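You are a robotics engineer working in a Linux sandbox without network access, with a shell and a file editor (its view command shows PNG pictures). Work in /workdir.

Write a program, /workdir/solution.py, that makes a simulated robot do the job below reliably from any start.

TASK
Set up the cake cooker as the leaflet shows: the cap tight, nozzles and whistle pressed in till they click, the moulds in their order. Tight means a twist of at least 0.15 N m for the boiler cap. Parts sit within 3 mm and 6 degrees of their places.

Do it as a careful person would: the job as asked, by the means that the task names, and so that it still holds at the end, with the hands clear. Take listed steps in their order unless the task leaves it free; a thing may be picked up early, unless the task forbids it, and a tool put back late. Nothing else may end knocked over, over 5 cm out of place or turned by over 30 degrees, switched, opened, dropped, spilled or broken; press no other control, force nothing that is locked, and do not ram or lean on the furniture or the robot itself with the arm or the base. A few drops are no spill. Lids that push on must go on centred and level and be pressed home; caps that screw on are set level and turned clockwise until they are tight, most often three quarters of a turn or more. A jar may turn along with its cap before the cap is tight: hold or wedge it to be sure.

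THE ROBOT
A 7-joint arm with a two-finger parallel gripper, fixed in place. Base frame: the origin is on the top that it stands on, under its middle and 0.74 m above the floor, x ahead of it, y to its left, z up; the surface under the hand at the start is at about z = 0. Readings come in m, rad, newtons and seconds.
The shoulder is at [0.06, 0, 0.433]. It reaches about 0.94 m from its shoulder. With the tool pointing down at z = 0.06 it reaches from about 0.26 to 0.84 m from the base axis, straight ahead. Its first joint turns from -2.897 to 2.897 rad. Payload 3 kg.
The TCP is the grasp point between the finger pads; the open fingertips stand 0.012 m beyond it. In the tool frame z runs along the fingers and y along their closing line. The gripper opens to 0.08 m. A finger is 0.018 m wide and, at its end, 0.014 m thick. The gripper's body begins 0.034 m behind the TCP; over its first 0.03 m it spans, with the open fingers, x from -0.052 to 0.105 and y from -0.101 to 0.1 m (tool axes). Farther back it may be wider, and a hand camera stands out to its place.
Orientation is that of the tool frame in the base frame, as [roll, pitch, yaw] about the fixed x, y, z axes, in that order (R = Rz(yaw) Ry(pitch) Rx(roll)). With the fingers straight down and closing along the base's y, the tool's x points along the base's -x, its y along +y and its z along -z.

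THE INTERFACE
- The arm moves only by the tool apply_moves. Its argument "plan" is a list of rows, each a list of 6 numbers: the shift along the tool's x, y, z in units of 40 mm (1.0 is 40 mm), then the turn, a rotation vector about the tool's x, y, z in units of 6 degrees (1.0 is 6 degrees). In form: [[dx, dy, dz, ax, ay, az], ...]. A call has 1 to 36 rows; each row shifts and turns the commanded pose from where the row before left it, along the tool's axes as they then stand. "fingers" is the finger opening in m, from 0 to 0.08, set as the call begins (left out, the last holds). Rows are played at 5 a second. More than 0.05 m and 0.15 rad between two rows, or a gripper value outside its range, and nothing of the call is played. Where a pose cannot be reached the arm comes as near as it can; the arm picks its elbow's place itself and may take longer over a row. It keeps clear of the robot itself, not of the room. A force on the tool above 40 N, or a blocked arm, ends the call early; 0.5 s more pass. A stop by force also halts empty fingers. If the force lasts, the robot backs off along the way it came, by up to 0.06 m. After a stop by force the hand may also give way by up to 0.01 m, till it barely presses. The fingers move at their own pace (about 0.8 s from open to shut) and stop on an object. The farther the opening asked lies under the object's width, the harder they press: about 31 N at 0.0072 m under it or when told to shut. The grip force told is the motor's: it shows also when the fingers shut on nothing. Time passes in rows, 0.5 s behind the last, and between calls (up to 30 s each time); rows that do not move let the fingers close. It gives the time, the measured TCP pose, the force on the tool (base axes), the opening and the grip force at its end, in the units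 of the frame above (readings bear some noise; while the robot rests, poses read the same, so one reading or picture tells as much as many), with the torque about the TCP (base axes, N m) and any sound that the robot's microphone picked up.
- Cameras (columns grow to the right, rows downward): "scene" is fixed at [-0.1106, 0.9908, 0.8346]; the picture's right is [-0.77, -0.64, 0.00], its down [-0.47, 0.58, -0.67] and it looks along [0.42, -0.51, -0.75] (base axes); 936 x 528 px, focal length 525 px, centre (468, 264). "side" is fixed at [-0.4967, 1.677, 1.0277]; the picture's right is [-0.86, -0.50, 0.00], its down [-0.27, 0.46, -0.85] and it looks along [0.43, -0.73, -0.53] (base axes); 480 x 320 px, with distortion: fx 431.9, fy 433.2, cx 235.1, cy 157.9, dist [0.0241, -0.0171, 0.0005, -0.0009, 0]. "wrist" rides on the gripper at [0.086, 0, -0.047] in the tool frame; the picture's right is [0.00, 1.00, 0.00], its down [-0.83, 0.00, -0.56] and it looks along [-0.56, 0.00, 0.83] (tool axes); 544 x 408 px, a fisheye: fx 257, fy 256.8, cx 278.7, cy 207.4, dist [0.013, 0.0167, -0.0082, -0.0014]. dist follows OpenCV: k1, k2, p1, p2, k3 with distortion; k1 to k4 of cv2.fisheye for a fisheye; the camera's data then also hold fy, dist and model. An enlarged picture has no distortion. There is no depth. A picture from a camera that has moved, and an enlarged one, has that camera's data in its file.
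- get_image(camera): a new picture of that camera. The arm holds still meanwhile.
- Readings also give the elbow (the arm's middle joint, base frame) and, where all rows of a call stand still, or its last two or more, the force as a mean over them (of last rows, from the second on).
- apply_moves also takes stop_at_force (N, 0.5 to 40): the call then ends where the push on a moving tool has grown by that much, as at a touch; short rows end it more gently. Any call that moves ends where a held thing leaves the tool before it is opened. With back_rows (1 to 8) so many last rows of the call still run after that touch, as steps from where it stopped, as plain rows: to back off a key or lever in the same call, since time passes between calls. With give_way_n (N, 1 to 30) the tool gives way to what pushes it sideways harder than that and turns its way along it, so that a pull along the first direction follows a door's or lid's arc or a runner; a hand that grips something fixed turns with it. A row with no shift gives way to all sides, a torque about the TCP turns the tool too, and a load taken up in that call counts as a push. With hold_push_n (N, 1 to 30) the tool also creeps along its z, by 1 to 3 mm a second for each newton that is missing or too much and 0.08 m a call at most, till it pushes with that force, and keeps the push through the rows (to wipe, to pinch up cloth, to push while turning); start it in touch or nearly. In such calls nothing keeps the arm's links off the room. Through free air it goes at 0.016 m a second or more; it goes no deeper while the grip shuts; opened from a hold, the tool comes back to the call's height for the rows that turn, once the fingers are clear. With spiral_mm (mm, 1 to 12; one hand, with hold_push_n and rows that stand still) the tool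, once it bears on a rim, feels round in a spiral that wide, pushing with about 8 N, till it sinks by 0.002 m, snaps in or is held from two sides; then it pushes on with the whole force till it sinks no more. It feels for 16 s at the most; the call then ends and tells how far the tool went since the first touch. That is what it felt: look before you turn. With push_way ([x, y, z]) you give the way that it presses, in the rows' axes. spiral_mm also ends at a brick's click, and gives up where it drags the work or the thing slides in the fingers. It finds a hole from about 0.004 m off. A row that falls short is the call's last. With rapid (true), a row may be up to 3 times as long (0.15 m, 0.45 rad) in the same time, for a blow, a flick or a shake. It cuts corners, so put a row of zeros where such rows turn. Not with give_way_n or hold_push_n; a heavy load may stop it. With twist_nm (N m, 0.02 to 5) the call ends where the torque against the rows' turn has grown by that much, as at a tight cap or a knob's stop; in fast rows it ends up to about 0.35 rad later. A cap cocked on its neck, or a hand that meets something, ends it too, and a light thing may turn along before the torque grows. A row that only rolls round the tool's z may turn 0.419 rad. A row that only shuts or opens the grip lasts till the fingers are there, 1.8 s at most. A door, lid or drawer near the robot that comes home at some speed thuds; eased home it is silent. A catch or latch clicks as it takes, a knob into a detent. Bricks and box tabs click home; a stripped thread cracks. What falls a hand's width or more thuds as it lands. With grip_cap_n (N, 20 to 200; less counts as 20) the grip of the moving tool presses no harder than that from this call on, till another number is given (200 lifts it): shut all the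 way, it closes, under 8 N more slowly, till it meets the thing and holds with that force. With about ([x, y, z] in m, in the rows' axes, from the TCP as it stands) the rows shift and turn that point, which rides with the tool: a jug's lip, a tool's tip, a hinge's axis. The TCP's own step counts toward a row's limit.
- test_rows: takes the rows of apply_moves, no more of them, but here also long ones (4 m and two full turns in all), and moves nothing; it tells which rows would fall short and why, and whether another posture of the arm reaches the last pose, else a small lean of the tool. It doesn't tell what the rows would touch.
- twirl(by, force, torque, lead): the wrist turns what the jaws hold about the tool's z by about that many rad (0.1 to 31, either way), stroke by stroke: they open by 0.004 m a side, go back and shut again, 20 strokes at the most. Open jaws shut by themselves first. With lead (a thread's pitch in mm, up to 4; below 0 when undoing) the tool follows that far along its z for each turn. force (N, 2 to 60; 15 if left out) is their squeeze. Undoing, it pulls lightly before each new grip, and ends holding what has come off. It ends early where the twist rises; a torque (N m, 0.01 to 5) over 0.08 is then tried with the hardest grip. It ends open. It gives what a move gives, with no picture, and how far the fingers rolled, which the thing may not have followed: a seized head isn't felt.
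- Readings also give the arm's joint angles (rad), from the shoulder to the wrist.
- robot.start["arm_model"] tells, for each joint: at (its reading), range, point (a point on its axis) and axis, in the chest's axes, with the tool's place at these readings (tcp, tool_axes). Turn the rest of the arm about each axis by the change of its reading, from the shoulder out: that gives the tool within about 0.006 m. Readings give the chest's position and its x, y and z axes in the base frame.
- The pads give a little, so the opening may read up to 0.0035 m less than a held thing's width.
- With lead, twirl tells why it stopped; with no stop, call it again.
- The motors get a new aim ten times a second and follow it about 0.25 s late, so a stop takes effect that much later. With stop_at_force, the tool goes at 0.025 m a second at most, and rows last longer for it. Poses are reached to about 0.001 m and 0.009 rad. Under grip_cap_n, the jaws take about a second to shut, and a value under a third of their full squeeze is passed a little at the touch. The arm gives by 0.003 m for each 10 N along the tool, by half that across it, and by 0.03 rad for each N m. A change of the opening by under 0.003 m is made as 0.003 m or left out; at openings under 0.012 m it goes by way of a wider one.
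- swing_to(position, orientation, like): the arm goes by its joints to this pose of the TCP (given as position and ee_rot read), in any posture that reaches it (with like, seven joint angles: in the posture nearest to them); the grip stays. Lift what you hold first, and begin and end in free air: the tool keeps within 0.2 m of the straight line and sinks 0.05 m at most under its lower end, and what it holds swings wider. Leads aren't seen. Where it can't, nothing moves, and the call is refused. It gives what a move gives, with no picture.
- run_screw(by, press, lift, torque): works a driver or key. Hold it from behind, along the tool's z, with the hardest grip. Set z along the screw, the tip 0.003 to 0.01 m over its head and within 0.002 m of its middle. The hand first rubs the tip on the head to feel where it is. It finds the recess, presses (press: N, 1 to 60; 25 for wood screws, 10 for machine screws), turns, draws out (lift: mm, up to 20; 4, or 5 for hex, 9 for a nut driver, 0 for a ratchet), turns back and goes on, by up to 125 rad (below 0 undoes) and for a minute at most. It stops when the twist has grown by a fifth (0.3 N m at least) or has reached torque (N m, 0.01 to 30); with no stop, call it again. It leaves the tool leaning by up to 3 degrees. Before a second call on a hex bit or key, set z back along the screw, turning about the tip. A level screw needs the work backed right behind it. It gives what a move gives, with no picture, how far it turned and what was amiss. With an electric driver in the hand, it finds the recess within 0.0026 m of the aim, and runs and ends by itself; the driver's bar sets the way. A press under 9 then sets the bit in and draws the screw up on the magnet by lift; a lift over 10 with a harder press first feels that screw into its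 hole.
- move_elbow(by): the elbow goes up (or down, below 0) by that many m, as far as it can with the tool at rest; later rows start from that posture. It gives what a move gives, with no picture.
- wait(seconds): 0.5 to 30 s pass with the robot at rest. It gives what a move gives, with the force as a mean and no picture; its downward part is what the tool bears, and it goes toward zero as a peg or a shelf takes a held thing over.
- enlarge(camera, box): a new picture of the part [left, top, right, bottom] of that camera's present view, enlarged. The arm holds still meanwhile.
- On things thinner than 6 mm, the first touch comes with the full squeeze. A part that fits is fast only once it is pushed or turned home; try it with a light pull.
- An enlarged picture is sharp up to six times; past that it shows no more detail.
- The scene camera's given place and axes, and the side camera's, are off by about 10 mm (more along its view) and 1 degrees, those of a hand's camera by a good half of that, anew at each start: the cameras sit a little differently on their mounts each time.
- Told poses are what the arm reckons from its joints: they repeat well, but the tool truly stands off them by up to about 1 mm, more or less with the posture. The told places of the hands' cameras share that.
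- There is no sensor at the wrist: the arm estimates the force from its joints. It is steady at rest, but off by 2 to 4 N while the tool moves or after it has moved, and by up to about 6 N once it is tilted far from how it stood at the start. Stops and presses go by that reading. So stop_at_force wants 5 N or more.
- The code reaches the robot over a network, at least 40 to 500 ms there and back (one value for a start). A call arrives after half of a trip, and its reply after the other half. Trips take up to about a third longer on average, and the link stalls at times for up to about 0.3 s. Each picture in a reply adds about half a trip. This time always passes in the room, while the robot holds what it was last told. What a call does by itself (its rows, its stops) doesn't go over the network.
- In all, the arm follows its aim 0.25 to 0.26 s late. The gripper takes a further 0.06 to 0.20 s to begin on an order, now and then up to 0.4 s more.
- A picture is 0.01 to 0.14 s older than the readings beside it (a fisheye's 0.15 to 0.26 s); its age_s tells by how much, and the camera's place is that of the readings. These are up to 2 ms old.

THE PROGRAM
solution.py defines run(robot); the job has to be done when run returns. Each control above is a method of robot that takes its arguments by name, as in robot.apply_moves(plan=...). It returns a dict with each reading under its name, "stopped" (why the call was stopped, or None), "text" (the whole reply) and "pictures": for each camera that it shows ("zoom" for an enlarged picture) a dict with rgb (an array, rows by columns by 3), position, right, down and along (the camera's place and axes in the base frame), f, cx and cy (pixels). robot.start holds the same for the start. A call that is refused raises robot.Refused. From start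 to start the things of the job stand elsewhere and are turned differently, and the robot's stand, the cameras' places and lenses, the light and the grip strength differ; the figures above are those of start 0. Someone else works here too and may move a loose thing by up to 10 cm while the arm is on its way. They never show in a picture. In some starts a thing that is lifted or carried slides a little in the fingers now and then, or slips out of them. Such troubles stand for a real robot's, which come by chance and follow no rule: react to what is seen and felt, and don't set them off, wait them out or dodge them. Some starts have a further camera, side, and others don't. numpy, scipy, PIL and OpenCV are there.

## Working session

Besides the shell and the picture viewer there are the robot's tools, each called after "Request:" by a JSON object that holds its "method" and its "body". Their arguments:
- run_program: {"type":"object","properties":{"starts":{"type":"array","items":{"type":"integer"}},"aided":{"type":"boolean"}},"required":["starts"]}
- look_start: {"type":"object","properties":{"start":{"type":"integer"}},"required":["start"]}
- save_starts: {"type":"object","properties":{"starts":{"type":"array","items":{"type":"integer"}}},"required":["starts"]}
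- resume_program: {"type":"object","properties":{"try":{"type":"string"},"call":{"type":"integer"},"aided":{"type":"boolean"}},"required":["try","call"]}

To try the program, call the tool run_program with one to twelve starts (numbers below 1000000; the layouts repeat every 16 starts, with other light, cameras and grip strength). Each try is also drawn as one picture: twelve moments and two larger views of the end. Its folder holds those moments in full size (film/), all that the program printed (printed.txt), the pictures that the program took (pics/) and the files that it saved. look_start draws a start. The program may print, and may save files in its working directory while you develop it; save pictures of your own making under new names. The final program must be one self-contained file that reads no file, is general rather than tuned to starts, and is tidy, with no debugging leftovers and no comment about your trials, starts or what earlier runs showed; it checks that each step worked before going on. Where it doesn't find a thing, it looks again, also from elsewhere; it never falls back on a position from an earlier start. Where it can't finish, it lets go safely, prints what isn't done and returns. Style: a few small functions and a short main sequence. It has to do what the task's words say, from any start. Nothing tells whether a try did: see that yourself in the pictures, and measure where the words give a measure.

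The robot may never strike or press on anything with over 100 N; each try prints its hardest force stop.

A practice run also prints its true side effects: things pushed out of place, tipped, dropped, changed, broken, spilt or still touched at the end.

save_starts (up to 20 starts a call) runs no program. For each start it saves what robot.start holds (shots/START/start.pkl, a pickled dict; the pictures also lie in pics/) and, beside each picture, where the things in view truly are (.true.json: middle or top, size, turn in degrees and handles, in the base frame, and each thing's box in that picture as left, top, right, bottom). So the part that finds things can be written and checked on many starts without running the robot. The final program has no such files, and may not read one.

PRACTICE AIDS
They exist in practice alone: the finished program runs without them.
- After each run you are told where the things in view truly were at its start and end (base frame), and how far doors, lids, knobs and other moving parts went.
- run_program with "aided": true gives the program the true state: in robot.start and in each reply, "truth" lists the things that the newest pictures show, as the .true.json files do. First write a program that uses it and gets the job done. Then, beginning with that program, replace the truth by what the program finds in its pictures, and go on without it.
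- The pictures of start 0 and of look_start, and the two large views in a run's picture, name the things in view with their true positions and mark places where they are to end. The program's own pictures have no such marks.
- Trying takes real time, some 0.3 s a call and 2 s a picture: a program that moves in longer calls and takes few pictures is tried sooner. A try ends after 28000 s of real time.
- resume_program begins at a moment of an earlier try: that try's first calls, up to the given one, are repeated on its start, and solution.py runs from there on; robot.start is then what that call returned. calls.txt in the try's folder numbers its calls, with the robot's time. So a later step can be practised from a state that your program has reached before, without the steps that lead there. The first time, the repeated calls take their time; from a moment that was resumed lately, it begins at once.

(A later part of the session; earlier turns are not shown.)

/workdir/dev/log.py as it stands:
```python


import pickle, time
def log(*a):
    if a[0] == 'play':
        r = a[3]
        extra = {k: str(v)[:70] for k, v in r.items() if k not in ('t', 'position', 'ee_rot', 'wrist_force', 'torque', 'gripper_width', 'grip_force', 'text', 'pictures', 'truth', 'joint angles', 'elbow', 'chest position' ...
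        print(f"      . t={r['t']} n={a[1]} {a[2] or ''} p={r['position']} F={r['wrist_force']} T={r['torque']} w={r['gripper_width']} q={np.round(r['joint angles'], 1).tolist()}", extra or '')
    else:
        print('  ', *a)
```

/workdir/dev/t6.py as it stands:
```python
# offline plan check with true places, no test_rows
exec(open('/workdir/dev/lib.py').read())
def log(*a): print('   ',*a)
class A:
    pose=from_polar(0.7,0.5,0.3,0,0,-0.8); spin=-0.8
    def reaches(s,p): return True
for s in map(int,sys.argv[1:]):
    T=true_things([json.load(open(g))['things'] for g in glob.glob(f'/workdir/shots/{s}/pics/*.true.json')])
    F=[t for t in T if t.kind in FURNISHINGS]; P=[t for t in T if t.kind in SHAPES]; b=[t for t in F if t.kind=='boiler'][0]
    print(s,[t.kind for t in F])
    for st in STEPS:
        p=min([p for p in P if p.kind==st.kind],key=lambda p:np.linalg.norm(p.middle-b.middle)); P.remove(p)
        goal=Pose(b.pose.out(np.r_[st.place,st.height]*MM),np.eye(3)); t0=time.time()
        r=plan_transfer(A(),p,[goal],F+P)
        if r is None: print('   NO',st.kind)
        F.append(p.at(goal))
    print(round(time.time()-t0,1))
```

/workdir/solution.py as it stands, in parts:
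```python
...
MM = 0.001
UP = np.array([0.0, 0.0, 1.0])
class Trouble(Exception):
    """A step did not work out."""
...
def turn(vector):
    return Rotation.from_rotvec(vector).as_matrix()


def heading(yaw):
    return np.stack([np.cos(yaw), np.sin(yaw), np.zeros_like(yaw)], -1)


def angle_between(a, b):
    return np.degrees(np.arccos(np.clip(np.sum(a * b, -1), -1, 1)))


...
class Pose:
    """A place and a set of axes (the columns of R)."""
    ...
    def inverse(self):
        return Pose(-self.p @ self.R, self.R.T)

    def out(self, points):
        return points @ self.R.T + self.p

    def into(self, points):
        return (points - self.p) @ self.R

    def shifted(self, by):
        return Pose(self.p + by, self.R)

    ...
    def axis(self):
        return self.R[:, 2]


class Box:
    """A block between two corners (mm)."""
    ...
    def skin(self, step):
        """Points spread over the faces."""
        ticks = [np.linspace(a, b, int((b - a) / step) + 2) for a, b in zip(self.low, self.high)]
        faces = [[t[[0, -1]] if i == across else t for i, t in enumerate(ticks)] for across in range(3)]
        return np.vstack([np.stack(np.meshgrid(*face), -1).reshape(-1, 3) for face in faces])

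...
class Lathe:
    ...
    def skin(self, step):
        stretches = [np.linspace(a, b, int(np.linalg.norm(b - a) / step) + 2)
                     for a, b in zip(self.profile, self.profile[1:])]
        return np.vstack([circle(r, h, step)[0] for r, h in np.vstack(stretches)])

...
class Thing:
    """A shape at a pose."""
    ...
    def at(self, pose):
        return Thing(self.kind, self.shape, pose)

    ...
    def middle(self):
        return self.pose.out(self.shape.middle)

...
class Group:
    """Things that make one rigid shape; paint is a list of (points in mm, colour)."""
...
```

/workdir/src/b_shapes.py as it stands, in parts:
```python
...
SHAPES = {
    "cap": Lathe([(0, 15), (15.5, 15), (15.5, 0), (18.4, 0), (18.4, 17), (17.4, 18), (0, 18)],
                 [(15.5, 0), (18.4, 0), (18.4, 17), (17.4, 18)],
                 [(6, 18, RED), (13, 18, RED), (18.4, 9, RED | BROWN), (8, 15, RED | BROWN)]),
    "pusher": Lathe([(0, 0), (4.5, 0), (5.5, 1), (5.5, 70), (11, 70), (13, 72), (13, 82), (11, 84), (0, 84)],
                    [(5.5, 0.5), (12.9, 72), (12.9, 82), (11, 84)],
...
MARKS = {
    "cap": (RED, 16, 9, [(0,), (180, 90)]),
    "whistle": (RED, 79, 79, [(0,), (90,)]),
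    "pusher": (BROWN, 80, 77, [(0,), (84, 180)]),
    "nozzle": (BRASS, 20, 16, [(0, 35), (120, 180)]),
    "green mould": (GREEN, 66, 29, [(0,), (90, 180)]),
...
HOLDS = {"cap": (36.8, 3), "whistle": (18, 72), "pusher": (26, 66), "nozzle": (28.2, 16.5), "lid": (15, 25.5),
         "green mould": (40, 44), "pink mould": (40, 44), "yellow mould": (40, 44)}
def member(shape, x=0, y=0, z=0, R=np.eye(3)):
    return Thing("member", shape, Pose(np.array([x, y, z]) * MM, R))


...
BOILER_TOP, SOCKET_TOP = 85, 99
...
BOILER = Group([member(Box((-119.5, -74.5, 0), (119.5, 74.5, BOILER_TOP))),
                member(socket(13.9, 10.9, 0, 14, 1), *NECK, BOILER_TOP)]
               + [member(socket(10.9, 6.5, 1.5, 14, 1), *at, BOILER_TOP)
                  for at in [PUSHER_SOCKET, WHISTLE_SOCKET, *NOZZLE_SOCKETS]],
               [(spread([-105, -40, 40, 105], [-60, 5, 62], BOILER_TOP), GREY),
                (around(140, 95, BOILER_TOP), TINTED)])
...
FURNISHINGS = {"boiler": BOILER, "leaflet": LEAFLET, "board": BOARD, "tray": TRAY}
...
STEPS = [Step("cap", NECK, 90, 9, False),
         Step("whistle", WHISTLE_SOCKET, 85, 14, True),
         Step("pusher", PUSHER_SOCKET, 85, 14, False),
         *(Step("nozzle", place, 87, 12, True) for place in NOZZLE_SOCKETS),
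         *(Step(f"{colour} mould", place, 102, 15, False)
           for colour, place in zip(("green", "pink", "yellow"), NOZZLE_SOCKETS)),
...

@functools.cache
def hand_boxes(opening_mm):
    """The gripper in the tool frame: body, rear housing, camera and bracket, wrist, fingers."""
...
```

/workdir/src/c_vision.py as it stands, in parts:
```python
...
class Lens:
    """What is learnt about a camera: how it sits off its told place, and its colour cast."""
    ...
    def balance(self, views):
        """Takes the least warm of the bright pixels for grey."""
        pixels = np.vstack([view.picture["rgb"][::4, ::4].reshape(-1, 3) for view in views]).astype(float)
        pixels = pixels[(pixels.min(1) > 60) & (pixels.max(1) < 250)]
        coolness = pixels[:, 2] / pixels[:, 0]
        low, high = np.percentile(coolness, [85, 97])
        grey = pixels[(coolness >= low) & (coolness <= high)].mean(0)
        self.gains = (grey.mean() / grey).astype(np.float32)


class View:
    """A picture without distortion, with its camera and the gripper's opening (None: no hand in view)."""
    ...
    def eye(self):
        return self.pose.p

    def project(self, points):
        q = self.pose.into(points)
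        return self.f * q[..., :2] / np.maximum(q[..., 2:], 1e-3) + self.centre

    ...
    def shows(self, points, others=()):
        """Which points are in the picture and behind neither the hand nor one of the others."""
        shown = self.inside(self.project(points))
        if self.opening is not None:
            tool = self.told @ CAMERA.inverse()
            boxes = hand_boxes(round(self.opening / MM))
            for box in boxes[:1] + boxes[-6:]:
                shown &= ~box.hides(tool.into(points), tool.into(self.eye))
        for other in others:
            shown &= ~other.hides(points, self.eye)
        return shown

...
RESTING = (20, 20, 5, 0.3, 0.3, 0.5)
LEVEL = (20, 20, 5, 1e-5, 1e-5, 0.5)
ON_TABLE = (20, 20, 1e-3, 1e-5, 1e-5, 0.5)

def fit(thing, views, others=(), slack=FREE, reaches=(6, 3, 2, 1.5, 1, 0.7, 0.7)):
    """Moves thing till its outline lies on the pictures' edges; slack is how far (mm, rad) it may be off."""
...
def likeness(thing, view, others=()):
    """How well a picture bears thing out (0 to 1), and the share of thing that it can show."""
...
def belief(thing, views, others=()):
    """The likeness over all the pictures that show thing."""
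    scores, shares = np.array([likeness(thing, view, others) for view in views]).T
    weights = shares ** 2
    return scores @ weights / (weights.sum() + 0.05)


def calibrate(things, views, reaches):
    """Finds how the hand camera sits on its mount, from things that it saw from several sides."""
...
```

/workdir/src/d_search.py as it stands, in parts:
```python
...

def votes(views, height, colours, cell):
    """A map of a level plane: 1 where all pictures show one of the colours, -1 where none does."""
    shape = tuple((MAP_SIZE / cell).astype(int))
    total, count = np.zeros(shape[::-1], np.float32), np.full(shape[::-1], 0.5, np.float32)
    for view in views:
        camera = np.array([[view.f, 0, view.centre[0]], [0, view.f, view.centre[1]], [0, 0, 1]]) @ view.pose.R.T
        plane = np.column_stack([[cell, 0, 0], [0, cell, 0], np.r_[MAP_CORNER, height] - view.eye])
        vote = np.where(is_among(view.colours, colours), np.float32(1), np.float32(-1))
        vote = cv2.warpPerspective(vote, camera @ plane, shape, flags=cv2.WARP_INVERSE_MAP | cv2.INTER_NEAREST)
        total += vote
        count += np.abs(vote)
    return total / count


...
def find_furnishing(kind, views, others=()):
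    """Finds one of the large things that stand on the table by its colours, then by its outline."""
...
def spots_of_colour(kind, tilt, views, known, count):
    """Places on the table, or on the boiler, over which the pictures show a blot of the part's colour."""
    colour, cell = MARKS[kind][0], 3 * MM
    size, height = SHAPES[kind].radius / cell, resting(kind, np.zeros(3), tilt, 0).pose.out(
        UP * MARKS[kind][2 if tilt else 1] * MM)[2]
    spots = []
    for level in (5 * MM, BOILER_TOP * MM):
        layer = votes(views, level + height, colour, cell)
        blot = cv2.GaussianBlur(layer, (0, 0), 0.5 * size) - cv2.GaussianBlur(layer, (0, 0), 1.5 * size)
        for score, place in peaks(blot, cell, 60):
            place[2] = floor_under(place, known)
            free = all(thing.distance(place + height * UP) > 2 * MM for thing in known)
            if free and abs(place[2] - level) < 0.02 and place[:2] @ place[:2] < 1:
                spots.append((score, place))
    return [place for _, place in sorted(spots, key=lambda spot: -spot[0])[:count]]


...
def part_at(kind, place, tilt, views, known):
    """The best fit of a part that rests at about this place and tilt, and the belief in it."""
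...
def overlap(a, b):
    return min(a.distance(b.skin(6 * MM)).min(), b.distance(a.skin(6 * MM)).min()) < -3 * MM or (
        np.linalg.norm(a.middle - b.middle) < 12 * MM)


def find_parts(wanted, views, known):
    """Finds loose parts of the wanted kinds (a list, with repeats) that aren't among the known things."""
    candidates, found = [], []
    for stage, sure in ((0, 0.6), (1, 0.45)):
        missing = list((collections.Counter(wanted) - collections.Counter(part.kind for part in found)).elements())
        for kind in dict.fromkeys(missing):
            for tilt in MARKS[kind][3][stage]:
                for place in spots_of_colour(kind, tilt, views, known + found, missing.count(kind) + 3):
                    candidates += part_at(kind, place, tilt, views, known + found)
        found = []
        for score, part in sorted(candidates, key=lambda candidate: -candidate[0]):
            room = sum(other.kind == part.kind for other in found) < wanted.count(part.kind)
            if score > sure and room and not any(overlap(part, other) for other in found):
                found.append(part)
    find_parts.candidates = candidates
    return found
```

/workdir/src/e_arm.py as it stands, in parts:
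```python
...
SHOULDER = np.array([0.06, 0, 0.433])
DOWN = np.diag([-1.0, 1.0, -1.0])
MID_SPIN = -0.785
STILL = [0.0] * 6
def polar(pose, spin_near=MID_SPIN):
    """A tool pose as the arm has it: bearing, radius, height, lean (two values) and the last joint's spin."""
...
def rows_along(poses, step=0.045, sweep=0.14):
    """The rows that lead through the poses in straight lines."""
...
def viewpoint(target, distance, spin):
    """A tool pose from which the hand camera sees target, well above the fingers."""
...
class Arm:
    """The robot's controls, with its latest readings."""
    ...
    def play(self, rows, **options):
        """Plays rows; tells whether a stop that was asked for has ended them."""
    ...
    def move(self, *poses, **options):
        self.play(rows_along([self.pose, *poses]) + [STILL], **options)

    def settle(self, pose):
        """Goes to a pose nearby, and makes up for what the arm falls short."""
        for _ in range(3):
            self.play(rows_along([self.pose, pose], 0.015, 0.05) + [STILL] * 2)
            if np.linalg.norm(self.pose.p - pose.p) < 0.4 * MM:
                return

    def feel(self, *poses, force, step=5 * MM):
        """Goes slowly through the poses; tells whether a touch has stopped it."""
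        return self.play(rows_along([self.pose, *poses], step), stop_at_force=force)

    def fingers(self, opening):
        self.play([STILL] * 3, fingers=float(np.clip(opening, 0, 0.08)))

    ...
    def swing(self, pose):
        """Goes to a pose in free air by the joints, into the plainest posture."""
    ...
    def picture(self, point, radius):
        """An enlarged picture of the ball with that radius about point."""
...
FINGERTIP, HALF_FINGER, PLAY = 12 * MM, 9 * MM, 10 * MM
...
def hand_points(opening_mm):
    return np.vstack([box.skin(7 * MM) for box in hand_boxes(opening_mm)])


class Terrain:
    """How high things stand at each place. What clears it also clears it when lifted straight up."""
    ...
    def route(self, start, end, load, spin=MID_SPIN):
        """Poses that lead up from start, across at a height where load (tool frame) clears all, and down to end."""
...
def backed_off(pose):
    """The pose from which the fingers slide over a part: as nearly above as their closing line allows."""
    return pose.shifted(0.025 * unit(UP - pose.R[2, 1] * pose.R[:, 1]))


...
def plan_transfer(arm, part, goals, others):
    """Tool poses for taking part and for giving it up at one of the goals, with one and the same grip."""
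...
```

View /workdir/dev/m2.png

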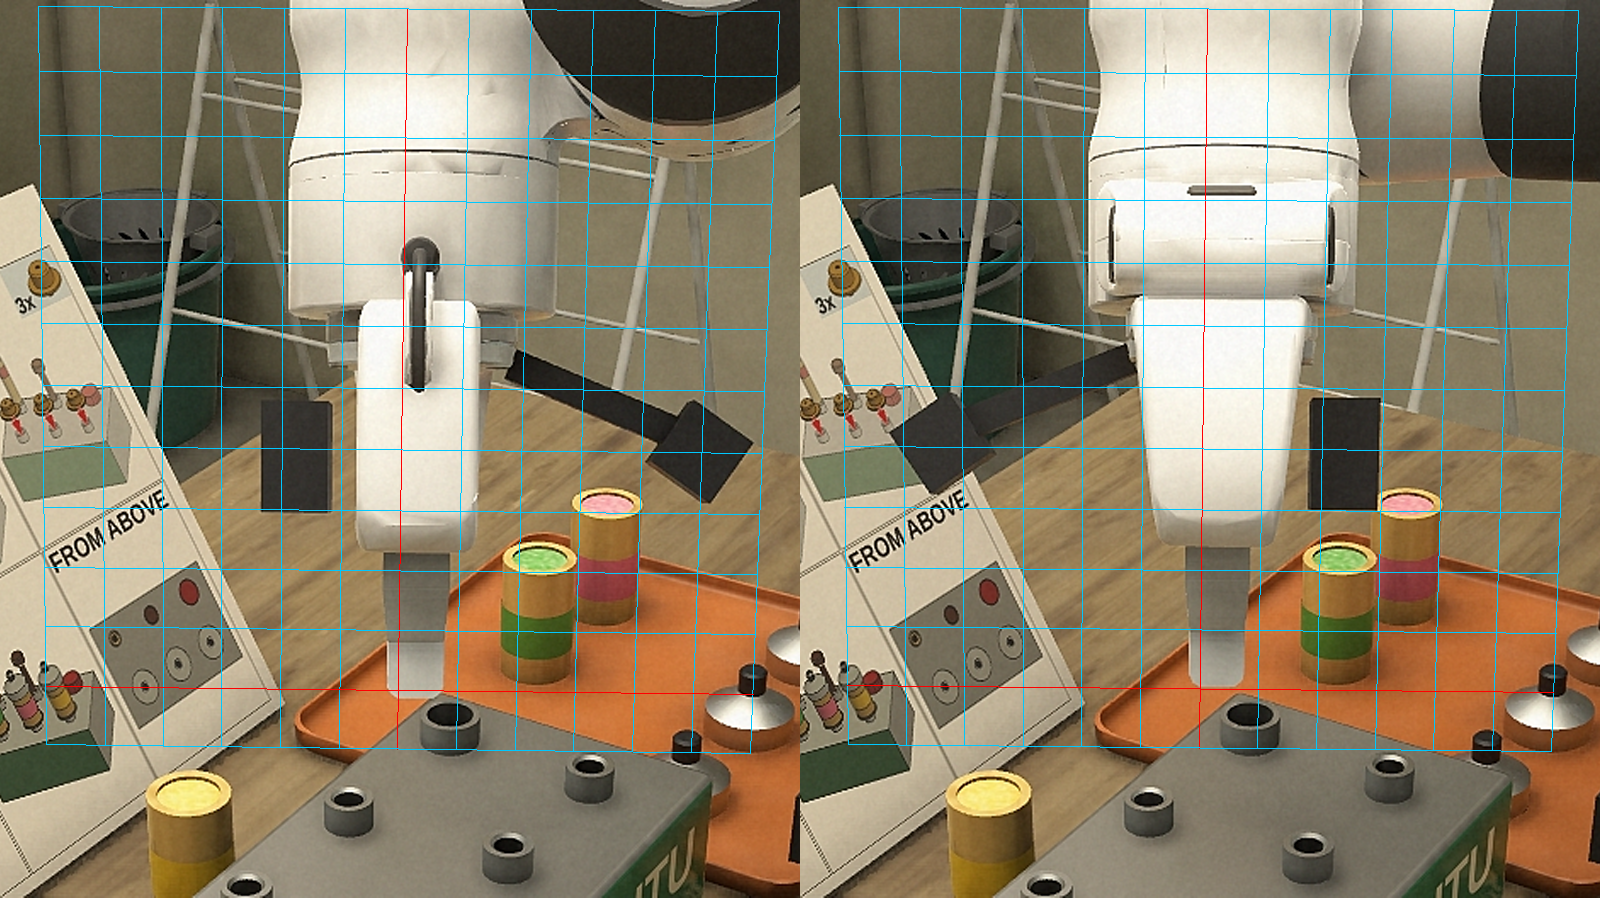

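```bash
cd /workdir; python3 - <<'E'
s=open('src/b_shapes.py').read()
a=s.index('@functools.cache\ndef hand_boxes')
s=s[:a]+'''HAND_BODY = Box((-21, -103, -34), (21, 103, -70))
HAND = [HAND_BODY, Box((-30, -103, -70), (30, 103, -125)), Box((-53, -18, -44), (-26, 18, -83)),
        member(Box((-14, -17, -14), (14, 17, 14)), 96, 0, -71, turn([0, -0.6, 0])),
        member(Box((-32, -8, -6), (32, 8, 6)), 58, 0, -86, turn([0, -0.42, 0])),
        Box((-46, -90, -108), (46, 90, -160)), Box((-48, -48, -160), (48, 48, -280))]


@functools.cache
def finger_boxes(opening_mm):
    half, steps = opening_mm / 2, [(12, -8, 9, 14), (-8, -20, 10, 21), (-20, -34, 10.5, 26)]
    return [Box((-wide, side * half, z0), (wide, side * (half + thick), z1))
            for side in (-1, 1) for z0, z1, wide, thick in steps]
'''
open('src/b_shapes.py','w').write(s)
s=open('src/c_vision.py').read()
s=s.replace('''            boxes = hand_boxes(round(self.opening / MM))
            for box in boxes[:1] + boxes[-6:]:
''','''            for box in [HAND_BODY, *finger_boxes(round(self.opening / MM))]:
''')
open('src/c_vision.py','w').write(s)
s=open('src/e_arm.py').read()
s=s.replace("for box in hand_boxes(opening_mm)]","for box in HAND + finger_boxes(opening_mm)]").replace("< 0.4 * MM:","< 0.5 * MM:")
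open('src/e_arm.py','w').write(s)
s=open('src/d_search.py').read()
s=s.replace("def votes(views, height, colours, cell):","def votes(views, height, colours, cell, ignored=()):")
s=s.replace('''        vote = cv2.warpPerspective(''','''        for points in ignored:
            if view.pose.into(points)[:, 2].min() > 0.03:
                cv2.fillConvexPoly(vote, cv2.convexHull(view.project(points).astype(np.int32)), -0.3)
        vote = cv2.warpPerspective(''')
s=s.replace("        count += np.abs(vote)\n","        count += vote != 0\n")
s=s.replace('''    spots = []
    for level''','''    ignored, spots = [thing.skin(0.01) for thing in known if thing.kind in SHAPES], []
    for level''').replace("layer = votes(views, level + height, colour, cell)","layer = votes(views, level + height, colour, cell, ignored)")
a=s.index('def find_parts')
s=s[:a]+'''def lacking(wanted, parts):
    return list((collections.Counter(wanted) - collections.Counter(part.kind for part in parts)).elements())


def find_parts(wanted, views, known):
    """Finds loose parts of the wanted kinds (a list, with repeats) that aren't among the known things."""
    candidates, found = [], []
    for stages, sure in (([0], 0.6), ([0, 1], 0.45)):
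        missing = lacking(wanted, found)
        for kind, stage in itertools.product(dict.fromkeys(missing), stages):
            for tilt in MARKS[kind][3][stage]:
                for place in spots_of_colour(kind, tilt, views, known + found, missing.count(kind) + 4):
                    candidates += [(score - 0.05 * stage, part) for score, part in part_at(kind, place, tilt, views, known + found)]
        found = []
        for score, part in sorted(candidates, key=lambda candidate: -candidate[0]):
            if score > sure and part.kind in lacking(wanted, found) and not any(overlap(part, other) for other in found):
                found.append(part)
                part.score = score
    find_parts.candidates = candidates
    return found
'''
open('src/d_search.py','w').write(s)
E
cat > src/f_task.py <<'E'


# ---------------------------------------------------------------- keeping track of the table

class Table:
    """What is known of the things on the table, and the looking that keeps it up to date."""

    def __init__(self, arm):
        self.arm, self.lens = arm, Lens()
        self.furnishings, self.loose, self.mounted, self.held = {}, [], {}, None

    @property
    def boiler(self):
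        """The boiler together with the parts that are on it."""
        members = [Thing(step.kind, SHAPES[step.kind], pose) for step, pose in self.mounted.items()]
        return Thing("boiler", Group(BOILER.members + members, BOILER.paint), self.furnishings["boiler"].pose)

    def things(self, but=None):
        fixed = [self.boiler if kind == "boiler" else thing for kind, thing in self.furnishings.items()]
        return fixed + [part for part in self.loose if part is not but]

    def screens(self, but=None):
        """The things that may hide others."""
        return [thing for thing in self.things(but) if thing.kind not in ("board", "tray")]

    def goal(self, step):
        return Pose(self.furnishings["boiler"].pose.out(np.r_[step.place, step.height] * MM), np.eye(3))

    def look(self, point, radius):
        return View(self.arm.picture(point, radius), self.lens, self.arm.opening)

    def way_to(self, pose):
        load = hand_points(round(self.arm.opening / MM))
        if self.held:
            load = np.vstack([load, self.held.skin(7 * MM)])
        return Terrain(self.things()).route(self.arm.pose, pose, load, self.arm.spin)

    def travel(self, pose):
        way = self.way_to(pose)
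        for leg in (way[:1], way[1:-1], way[-1:]):
            if np.linalg.norm(leg[-1].p - self.arm.pose.p) > 2 * MM or len(leg) > 1:
                self.arm.move(*leg)

    def views_of(self, target, distance, spins):
        """Pictures of the place about target, from those of several sides that the arm reaches."""
        views = []
        for spin in sorted(spins, reverse=bool(self.arm.spin > MID_SPIN)):
            pose = viewpoint(target, distance, spin)
            if self.arm.reaches(self.way_to(pose)):
                self.travel(pose)
                views.append(self.look(target, 0.6 * distance))
        return views

    def sweep(self, bearings):
        """Pictures from high up, which need no knowledge of the table."""
        views = []
        for bearing in bearings:
            target = SHOULDER * [1, 1, 0] + 0.45 * heading(bearing)
            self.arm.swing(viewpoint(target, 0.47, -150))
            self.arm.play([STILL])
            views.append(self.look(target, 0.3))
        return views

    def find_furnishings(self, views):
        for kind in FURNISHINGS:
            screens = [thing for thing in self.screens() if thing.kind != kind]
            thing = find_furnishing(kind, views, screens)
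            log(kind, thing.pose.p.round(4), np.degrees(np.arctan2(thing.pose.R[1, 0], thing.pose.R[0, 0])).round(1), round(belief(thing, views, screens), 2))
            if belief(thing, views, screens) > 0.25:
                self.furnishings[kind] = thing

    def first_look(self):
        """Finds the large things, learns how the camera sits, and then finds the parts."""
        scene, views = self.arm.robot.start["pictures"]["scene"], []
        centre = polar(Pose(scene["position"] - scene["along"] * scene["position"][2] / scene["along"][2], DOWN))[0]
        self.arm.fingers(0.08)
        for bearings in (centre + np.array([-0.8, -0.2, 0.4]), np.linspace(1.8, -1.8, 7)):
            views += self.sweep(bearings)
            self.lens.balance(views)
            for reaches in ((25, 15, 8, 4, 3, 2), (8, 4, 2, 1.5)):
                calibrate([find_furnishing("boiler", views)], views, reaches)
            self.find_furnishings(views)
            if len(self.furnishings) == len(FURNISHINGS):
                break
        else:
            raise Trouble(f"can't find the {lacking(list(FURNISHINGS), self.furnishings.values())[0]}")
        for kind, distance, spins in (("board", 0.32, (-170, -50, 70)), ("boiler", 0.26, (-170, -80, 10, 90)),
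                                      ("tray", 0.33, (-170, -20))):
            views += self.views_of(self.furnishings[kind].middle * [1, 1, 1.5], distance, spins)
        boiler, board = calibrate([self.furnishings["boiler"], self.furnishings["board"]], views, (5, 3, 2, 1.5, 1, 1))
        self.furnishings.update(boiler=boiler, board=board)
        log('lens', (self.lens.offset.p / MM).round(1), np.degrees(Rotation.from_matrix(self.lens.offset.R).as_rotvec()).round(2), boiler.pose.p.round(4))
        self.take_stock(views)

    def take_stock(self, views):
        """Forgets the parts that the pictures don't bear out, and looks in them for those that lack."""
        save('stock', self, views)
        self.loose = [part for part in self.loose if not refuted(part, views, self.screens(part))]
        needed = [step.kind for step in STEPS if step not in self.mounted]
        self.loose += find_parts(lacking(needed, self.loose), views, self.things())
        for part in self.loose: log('have', part.kind, part.middle.round(4), round(part.tilt), round(getattr(part, 'score', 0), 2))

    def look_about(self, place):
        self.arm.fingers(0.08)
        views = self.views_of(place * [1, 1, 0] + 0.04 * UP, 0.32, (-170, -50, 70))
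        self.track_boiler(views, (20, 10, 5, 3, 2, 1))
        self.take_stock(views)

    def track_boiler(self, views, reaches, held=()):
        screens = self.screens()[1:] + list(held)
        boiler = fit(self.boiler, views, screens, TRACKED, reaches)
        log('boiler', ((boiler.pose.p - self.boiler.pose.p) / MM).round(2), round(belief(boiler, views, screens), 2))
        if belief(boiler, views, screens) < 0.3:
            return False
        self.furnishings["boiler"] = self.furnishings["boiler"].at(boiler.pose)
        return True

    def next_part(self, kind):
        """A loose part of that kind; searches the table for one where none is known."""
        tray, board, boiler = (self.furnishings[name].pose for name in ("tray", "board", "boiler"))
        places = [board.p, boiler.p, tray.p] + [pose.p + 0.2 * heading(bearing) for pose in (board, tray)
                                                for bearing in np.arange(4) * np.pi / 2]
        while not any(part.kind == kind for part in self.loose):
            if not places:
                raise Trouble(f"can't find a {kind}")
            self.look_about(places.pop(0))
        return min((part for part in self.loose if part.kind == kind), key=lambda part: np.linalg.norm(part.middle - boiler.p))

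    def examine(self, part, screens, slack=RESTING):
        """The part as a close picture shows it, or None if it isn't about there."""
        view = self.look(part.middle, part.shape.reach + 0.025)
        seen = fit(part, [view], screens, slack)
        if belief(seen, [view], screens) < 0.5:
            wide = fit(part, [view], screens, slack, (15, 6, 3, 2, 1.5, 1, 0.7))
            seen = max(seen, wide, key=lambda thing: belief(thing, [view], screens))
        save('examine', self, [view], part, seen, screens)
        log('examine', part.kind, ((seen.middle - part.middle) / MM).round(2), 'tilt', round(part.tilt, 1), round(seen.tilt, 1), 'belief', round(belief(seen, [view], screens), 2))
        return seen if belief(seen, [view], screens) > 0.35 else None


def refuted(part, views, screens):
    shown = sum(likeness(part, view, screens)[1] ** 2 for view in views)
    return shown > 0.5 and belief(fit(part, views, screens, LEVEL, (3, 2)), views, screens) < 0.4


# ---------------------------------------------------------------- handling the parts

def carried(tool, start, end):
    """The tool pose that goes with a part from one pose to another, without turning about the part's axis."""
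    spin = Rotation.align_vectors(end.axis, start.axis)[0].as_matrix()
    return Pose(end.p + spin @ (tool.p - start.p), spin @ tool.R)


def approach(table, part, goals):
    """Brings the open hand over part, looks at it closely, and gives the tool poses for taking and giving it."""
    for _ in range(3):
        plan = plan_transfer(table.arm, part, goals, table.things(part))
        if plan is None:
            raise Trouble(f"no grip on the {part.kind} fits")
        take, give = plan
        table.arm.fingers(HOLDS[part.kind][0] * MM + PLAY)
        table.travel(backed_off(take).shifted(0.04 * UP))
        seen = table.examine(part, table.screens(part), RESTING if part.tilt > 5 else LEVEL)
        table.loose.remove(part)
        if seen is None:
            raise Trouble(f"the {part.kind} isn't where it was")
        table.loose.append(seen)
        if np.linalg.norm(seen.middle - part.middle) < 4 * MM and angle_between(seen.pose.axis, part.pose.axis) < 6:
            return seen, carried(take, part.pose, seen.pose), give
        part = seen
    raise Trouble(f"the {part.kind} doesn't keep its place")


def check_grip(table):
    if not -4 * MM < table.arm.opening - HOLDS[table.held.kind][0] * MM < 2.5 * MM:
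        raise Trouble(f"the {table.held.kind} isn't in the fingers as it should be")


def pick_up(table, part, take):
    arm = table.arm
    arm.move(backed_off(take))
    arm.settle(backed_off(take))
    if arm.feel(take, force=8) and np.linalg.norm(arm.pose.p - take.p) > 3 * MM:
        raise Trouble(f"the hand meets something over the {part.kind}")
    arm.settle(take)
    arm.fingers(0)
    table.held = part.at(arm.pose.inverse() @ part.pose)
    table.loose.remove(part)
    check_grip(table)
    arm.play(rows_along([arm.pose, arm.pose.shifted(0.03 * UP)], 0.01))
    check_grip(table)


def line_up(table, step):
    """Looks at the held part and the boiler; gives the tool pose that has the part in its place."""
    arm = table.arm
    check_grip(table)
    seen = table.examine(table.held.at(arm.pose @ table.held.pose), [], HELD)
    if seen is None:
        raise Trouble(f"can't see how the {step.kind} sits in the fingers")
    table.held = seen.at(arm.pose.inverse() @ seen.pose)
    place = table.furnishings["boiler"].pose.out(np.r_[step.place, SOCKET_TOP] * MM)
    view = table.look(place, 0.1)
    save('boiler', table, [view], table.boiler, table.boiler, [seen])
    if not table.track_boiler([view], (6, 3, 2, 1.5, 1, 1), [seen]):
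        raise Trouble("the boiler isn't where it was")
    return carried(arm.pose, seen.pose, table.goal(step))


def lower_into_place(table, step, home):
    """Lowers the held part till it bears, and presses it in if it is to click; tells whether it is home."""
    arm, depth = table.arm, step.depth * MM
    arm.settle(home.shifted((depth + 4 * MM) * UP))
    arm.sounds = ""
    arm.feel(home.shifted(-4 * MM * UP), force=7, step=2 * MM)
    log('lowered', ((arm.pose.p - home.p) / MM).round(1))
    for force in (25, 33):
        if step.clicks and not arm.sounds and arm.pose.p[2] - home.p[2] < depth - 2 * MM:
            arm.feel(Pose(arm.pose.p, home.R).shifted((home.p[2] - arm.pose.p[2] - 0.012) * UP), force=force, step=1.5 * MM)
            log('pressed', ((arm.pose.p - home.p) / MM).round(1), arm.sounds)
    return arm.pose.p[2] - home.p[2] < 4 * MM and (bool(arm.sounds) or not step.clicks)


def let_go(table):
    table.arm.fingers(table.arm.opening + PLAY)
    table.held = None
    table.arm.move(backed_off(table.arm.pose), backed_off(table.arm.pose).shifted(0.035 * UP))


def put_in_place(table, step, give):
    arm, hover = table.arm, (step.depth + 16) * MM * UP
    table.travel(give.shifted(hover))
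    for _ in range(4):
        home = line_up(table, step)
        if np.linalg.norm(home.p + hover - arm.pose.p) > 5 * MM:
            arm.move(home.shifted(hover))
        elif lower_into_place(table, step, home):
            return let_go(table)
        else:
            arm.move(home.shifted(hover))
    raise Trouble(f"the {step.kind} doesn't go into its place")


def check_place(table, step):
    goal = table.goal(step)
    seen = table.examine(Thing(step.kind, SHAPES[step.kind], goal), table.screens(), HELD)
    if seen is None or np.linalg.norm(seen.pose.p - goal.p) > 3 * MM or seen.tilt > 5:
        log('NOT IN PLACE')
    table.mounted[step] = table.furnishings["boiler"].pose.inverse() @ goal


def carry_out(table, step):
    part = table.next_part(step.kind)
    part, take, give = approach(table, part, [table.goal(step)])
    pick_up(table, part, take)
    put_in_place(table, step, give)
    check_place(table, step)


def run(robot):
    table = Table(Arm(robot))
    table.first_look()
    for step in STEPS:
        log('STEP', step.kind, 'cpu', round(time.process_time()))
        try:
            carry_out(table, step)
        except Trouble as trouble:
            log('TROUBLE', trouble)
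            return
E
python3 - <<'E'
s=open('/workdir/src/c_vision.py').read()
s=s.replace("ON_TABLE =","HELD = (3, 3, 3, 0.1, 0.1, 0.5)\nTRACKED = (10, 10, 1, 1e-5, 1e-5, 0.1)\nON_TABLE =")
open('/workdir/src/c_vision.py','w').write(s)
s=open('/workdir/src/c_vision.py').read()
s=s.replace('''        self.gains = (grey.mean() / grey).astype(np.float32)
''','''        self.gains = (grey.mean() / grey).astype(np.float32)
''')
open('/workdir/src/c_vision.py','w').write(s)
E
cat >> dev/log.py <<'E'


def flat(t):
    extra = [(m.kind, m.pose.p, m.pose.R) for m in t.shape.members[7:]] if t.kind == 'boiler' else None
    return (t.kind, t.pose.p, t.pose.R, extra)
def save(tag, table, views, before=None, after=None, screens=()):
    save.n = getattr(save, 'n', 0) + 1
    d = dict(tag=tag, lens=(table.lens.offset.p, table.lens.offset.R, table.lens.gains), views=[(v.picture, v.opening) for v in views],
             things=[flat(t) for t in table.things()], before=before and flat(before), after=after and flat(after), screens=[flat(t) for t in screens], tool=(table.arm.pose.p, table.arm.pose.R))
    pickle.dump(d, open(f'd{save.n:03d}_{tag}.pkl', 'wb'))
E
cat >> dev/lib.py <<'E'
def unflat(f):
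    k,p,R,extra=f
    sh=Group(BOILER.members+[Thing(a,SHAPES[a],Pose(b,c)) for a,b,c in extra],BOILER.paint) if k=='boiler' else FURNISHINGS.get(k) or SHAPES[k]
    return Thing(k,sh,Pose(p,R))
def load_dump(f):
    d=pickle.load(open(f,'rb')); lens=Lens(); lens.offset=Pose(*d['lens'][:2]); lens.gains=d['lens'][2]
    d['views']=[View(p,lens,o) for p,o in d['views']]
    for k in ('things','screens'): d[k]=[unflat(t) for t in d[k]]
    for k in ('before','after'): d[k]=d[k] and unflat(d[k])
    d['tool']=Pose(*d['tool'])
    return d
def log(*a): pass
def save(*a): pass
E
cat > dev/build.sh <<'E'
cd /workdir; cat src/*.py dev/log.py $1 > solution.py; python3 -m pyflakes solution.py 2>/dev/null; python3 -c "import solution"
E
sh dev/build.sh; python3 dev/t5.py 2>&1 | grep -v rejected | cut -c1-200; python3 dev/t6.py 3 5 6 11 13 | grep -E "NO|cap|yellow"
```

```text
6_start16 4s n=11 cap 0.89 2; lid 0.84 2; noz 0.84 2; lid 0.82 2; noz 0.82 2; noz 0.82 2; pin 0.82 1; lid 0.81 2; gre 0.81 1; yel 0.78 2; pus 0.72 2; 
6_start18 5s n=11 cap 0.90 1; lid 0.88 1; lid 0.87 1; yel 0.85 1; lid 0.84 1; gre 0.83 0; pin 0.81 0; noz 0.80 2; pus 0.77 1; whi 0.75 1; noz 0.72 1 36/35; 
6_start23 5s n=12 cap 0.92 2; lid 0.90 1; lid 0.89 1; yel 0.89 1; lid 0.88 1; noz 0.87 2; gre 0.83 1; noz 0.82 1; pin 0.81 1; noz 0.80 1 36/35; whi 0.73 2; pus 0.58 3 84/84; 
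6_start24 4s n=12 pin 0.87 0; noz 0.86 1; cap 0.85 2; lid 0.82 2; lid 0.81 1; noz 0.80 2; yel 0.80 1; gre 0.79 0; lid 0.78 1; pus 0.70 1; whi 0.70 1; noz 0.57 1 35/35; 
6_start25 6s n=11 cap 0.93 1; lid 0.88 1; lid 0.88 1; lid 0.87 0; noz 0.87 1; noz 0.87 1; gre 0.85 1; pin 0.84 1; noz 0.81 1; yel 0.81 1; whi 0.73 1; 
6_start28 4s n=12 cap 0.92 3; lid 0.90 1; lid 0.89 1; noz 0.89 0; gre 0.89 1; pin 0.88 1; lid 0.87 2; yel 0.86 1; noz 0.82 0 36/35; whi 0.79 1; pus 0.75 1; noz 0.71 1 35/35; 
6_start29 3s n=12 cap 0.90 2; lid 0.86 1; pin 0.85 1; noz 0.84 2; lid 0.84 2; lid 0.84 2; noz 0.82 2; pus 0.82 1; gre 0.82 1; yel 0.81 1; whi 0.77 2; noz 0.72 1 36/35; 
6_start36 6s n=11 cap 0.83 1; yel 0.81 1; lid 0.81 2; lid 0.81 2; lid 0.80 2; gre 0.80 1; noz 0.80 2; pus 0.78 1; pin 0.78 1; noz 0.67 1 35/35; noz 0.52 2 35/35; 
    plan cap 1.11 [0.83 0.53 0.02 0.14 0.32 0.42] [0.74 0.34 0.11 0.26 0.23 0.85] best 1.11
    plan yellow mould 0.53 [ 0.73  0.47  0.06  0.   -0.   -2.3 ] [ 0.92  0.29  0.16  0.   -0.   -0.71] best 0.53
    plan cap 0.1 [ 0.85  0.55  0.02  0.02  0.17 -3.05] [ 0.71  0.35  0.11  0.15  0.09 -2.14] best 0.1
    plan yellow mould 0.13 [ 0.7   0.49  0.06  0.1   0.14 -2.5 ] [ 0.88  0.3   0.16 -0.01  0.17 -3.2 ] best 0.13
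    plan cap 1.11 [0.67 0.45 0.02 0.25 0.25 0.79] [0.6  0.3  0.11 0.12 0.33 0.36] best 1.11
    plan yellow mould 0.63 [0.27 0.31 0.06 0.18 0.3  0.56] [0.81 0.25 0.16 0.02 0.35 0.05] best 0.63
    plan cap 5.11 [ 0.62  0.45  0.02 -0.14 -0.11 -2.24] [ 0.74  0.34  0.11 -0.15  0.08 -1.07] best 5.11
    plan yellow mould 0.53 [ 0.82  0.49  0.06  0.   -0.   -2.39] [ 0.92  0.29  0.16  0.   -0.   -0.71] best 0.53
    plan cap 1.11 [0.85 0.5  0.02 0.15 0.32 0.44] [0.74 0.34 0.11 0.26 0.23 0.85] best 1.11
    plan yellow mould 0.07 [ 0.34  0.33  0.06  0.08  0.16 -2.69] [ 0.92  0.29  0.16  0.03  0.17 -2.98] best 0.07
```

Request:
{"method": "run_program", "body": {"starts": [0], "aided": true}}

```text
start 0: the program ran to its end; ended at 482 s after 370 calls; force stops 0; side effects: none; picture: runs/010_start0/film.png
truly, at the start (base frame, m): cake boiler middle [0.27, 0.41, 0.05], turned -90.0 degrees; green bamboo mould middle [0.38, 0.12, 0.038], turned -90.0 degrees; mould lid middle [0.25, 0.2, 0.023], turned -90.0 degrees; pink bamboo mould middle [0.38, 0.04, 0.038], turned -90.0 degrees; mould lid middle [0.25, 0.12, 0.023], turned -90.0 degrees; yellow bamboo mould middle [0.396, 0.37, 0.034], turned -117.0 degrees; mould lid middle [0.25, 0.04, 0.023], turned -90.0 degrees; cake pusher middle [0.278, 0.731, 0.051], turned -140.0 degrees; steam nozzle middle [0.165, 0.817, 0.024], turned 36.0 degrees; steam nozzle middle [0.173, 0.747, 0.024], turned -97.0 degrees; steam nozzle middle [0.192, 0.597, 0.024], turned -73.0 degrees; boiler cap middle [0.293, 0.581, 0.018], turned 7.0 degrees; bamboo whistle middle [0.395, 0.78, 0.059], turned -90.0 degrees
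truly, at the end (base frame, m): cake boiler middle [0.27, 0.405, 0.05], turned -92.0 degrees; green bamboo mould middle [0.24, 0.481, 0.136], turned -21.0 degrees; mould lid middle [0.24, 0.48, 0.177], turned -83.0 degrees; pink bamboo mould middle [0.239, 0.406, 0.136], turned -9.0 degrees; mould lid middle [0.238, 0.405, 0.177], turned -60.0 degrees; yellow bamboo mould middle [0.237, 0.331, 0.136], turned 166.0 degrees; mould lid middle [0.237, 0.33, 0.177], turned -10.0 degrees; cake pusher middle [0.316, 0.408, 0.127], turned -149.0 degrees; steam nozzle middle [0.236, 0.331, 0.102], turned -34.0 degrees; steam nozzle middle [0.238, 0.406, 0.102], turned -117.0 degrees; steam nozzle middle [0.24, 0.481, 0.102], turned -84.0 degrees; boiler cap middle [0.312, 0.324, 0.102], turned 37.0 degrees; bamboo whistle middle [0.318, 0.489, 0.135], turned -89.0 degrees; mould tray middle [0.31, 0.12, 0.007], turned -90.0 degrees; cake cooker leaflet middle [0.577, 0.404, 0.133], turned -90.0 degrees
2] 
      . t=458.5 n=4  p=[0.2507, 0.0388, 0.1091] F=[-0.8, -0.8, 1.7] T=[0.22, 0.06, -0.27] w=0.0239 q=[-0.3, 0.3, 0.4, 2.9, -0.4, 0.5, 0.2] 
   examine lid [0.59 0.76 0.86] tilt 0.0 0.0 belief 0.9
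      . t=459.8 n=2  p=[0.2519, 0.0406, 0.0692] F=[-1.3, -1.6, 1.3] T=[0.3, -0.13, -0.19] w=0.0239 q=[-0.2, 0.5, 0.3, 2.9, -0.6, 0.4, 0.4] 
      . t=461.0 n=3  p=[0.2509, 0.04, 0.069] F=[-1.4, -1.2, 1.2] T=[0.29, -0.11, -0.18] w=0.0239 q=[-0.2, 0.5, 0.3, 2.9, -0.6, 0.4, 0.4] 
      . t=462.2 n=3  p=[0.2511, 0.0407, 0.0697] F=[-1.7, -1.9, 1.0] T=[0.41, -0.04, -0.34] w=0.0239 q=[-0.2, 0.5, 0.3, 2.9, -0.6, 0.4, 0.4] 
      . t=464.0 n=6 {'stop_at_force': 8} p=[0.2517, 0.0399, 0.045] F=[-1.7, -1.2, 1.9] T=[0.29, -0.13, -0.18] w=0.0239 q=[-0.2, 0.6, 0.2, 2.8, -0.6, 0.4, 0.4] 
      . t=465.2 n=3  p=[0.2513, 0.0405, 0.0448] F=[-2.1, -1.6, 1.7] T=[0.31, -0.12, -0.21] w=0.0239 q=[-0.2, 0.6, 0.2, 2.8, -0.6, 0.3, 0.4] 
      . t=466.7 n=3 {'fingers': 0.0} p=[0.2513, 0.0407, 0.0438] F=[-1.5, -1.7, 2.2] T=[0.28, -0.1, -0.28] w=0.0138 q=[-0.2, 0.6, 0.2, 2.8, -0.6, 0.4, 0.4] 
      . t=468.1 n=4  p=[0.2507, 0.0409, 0.0738] F=[-2.0, -1.3, 0.6] T=[0.26, -0.13, -0.24] w=0.0138 q=[-0.2, 0.4, 0.3, 2.9, -0.5, 0.4, 0.4] 
      . t=469.8 n=5  p=[0.2494, 0.0409, 0.2319] F=[-1.4, -0.9, 0.4] T=[0.27, 0.07, -0.34] w=0.0138 q=[-0.3, -0.4, 0.6, 3.0, 0.3, 1.0, -0.2] 
      . t=473.0 n=13  p=[0.2374, 0.3308, 0.2303] F=[-0.6, -1.8, 0.7] T=[0.38, -0.06, 0.01] w=0.0138 q=[0.1, 0.3, 1.1, 2.5, -0.5, 1.1, -0.1] 
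      . t=474.0 n=2  p=[0.2372, 0.3315, 0.2281] F=[-0.9, -2.4, 1.4] T=[0.55, -0.03, -0.05] w=0.0138 q=[0.1, 0.3, 1.0, 2.5, -0.5, 1.1, -0.1] 
   examine lid [ 0.1  -0.04  0.72] tilt 0.3 0.6 belief 0.84
   boiler [0.03 0.56 0.4 ] 0.35
      . t=476.0 n=3  p=[0.2362, 0.3317, 0.2144] F=[-0.6, -2.2, 1.4] T=[0.41, -0.11, -0.01] w=0.0138 q=[0.1, 0.3, 1.0, 2.5, -0.5, 1.1, -0.0] 
      . t=479.0 n=11 {'stop_at_force': 7} p=[0.2366, 0.332, 0.1977] F=[-0.7, -1.3, 1.4] T=[0.38, 0.12, -0.07] w=0.0138 q=[0.2, 0.4, 1.0, 2.4, -0.6, 1.1, 0.0] {'stopped': 'stopped in row 11: the force on the tool changed by as much as was ask'}
   lowered [-0.   0.   0.2]
      . t=480.4 n=3 {'fingers': 0.0238} p=[0.2366, 0.332, 0.1976] F=[-0.6, -1.5, 0.9] T=[0.41, 0.1, -0.07] w=0.0239 q=[0.2, 0.4, 1.0, 2.4, -0.6, 1.1, 0.0] 
      . t=481.6 n=3  p=[0.2361, 0.3317, 0.2576] F=[-1.4, -1.6, -0.2] T=[0.21, 0.05, 0.05] w=0.0239 q=[0.1, 0.1, 1.1, 2.5, -0.4, 1.1, -0.2] 
   examine lid [ 0.16 -0.11 -0.58] tilt 0.0 0.3 belief 0.9
```

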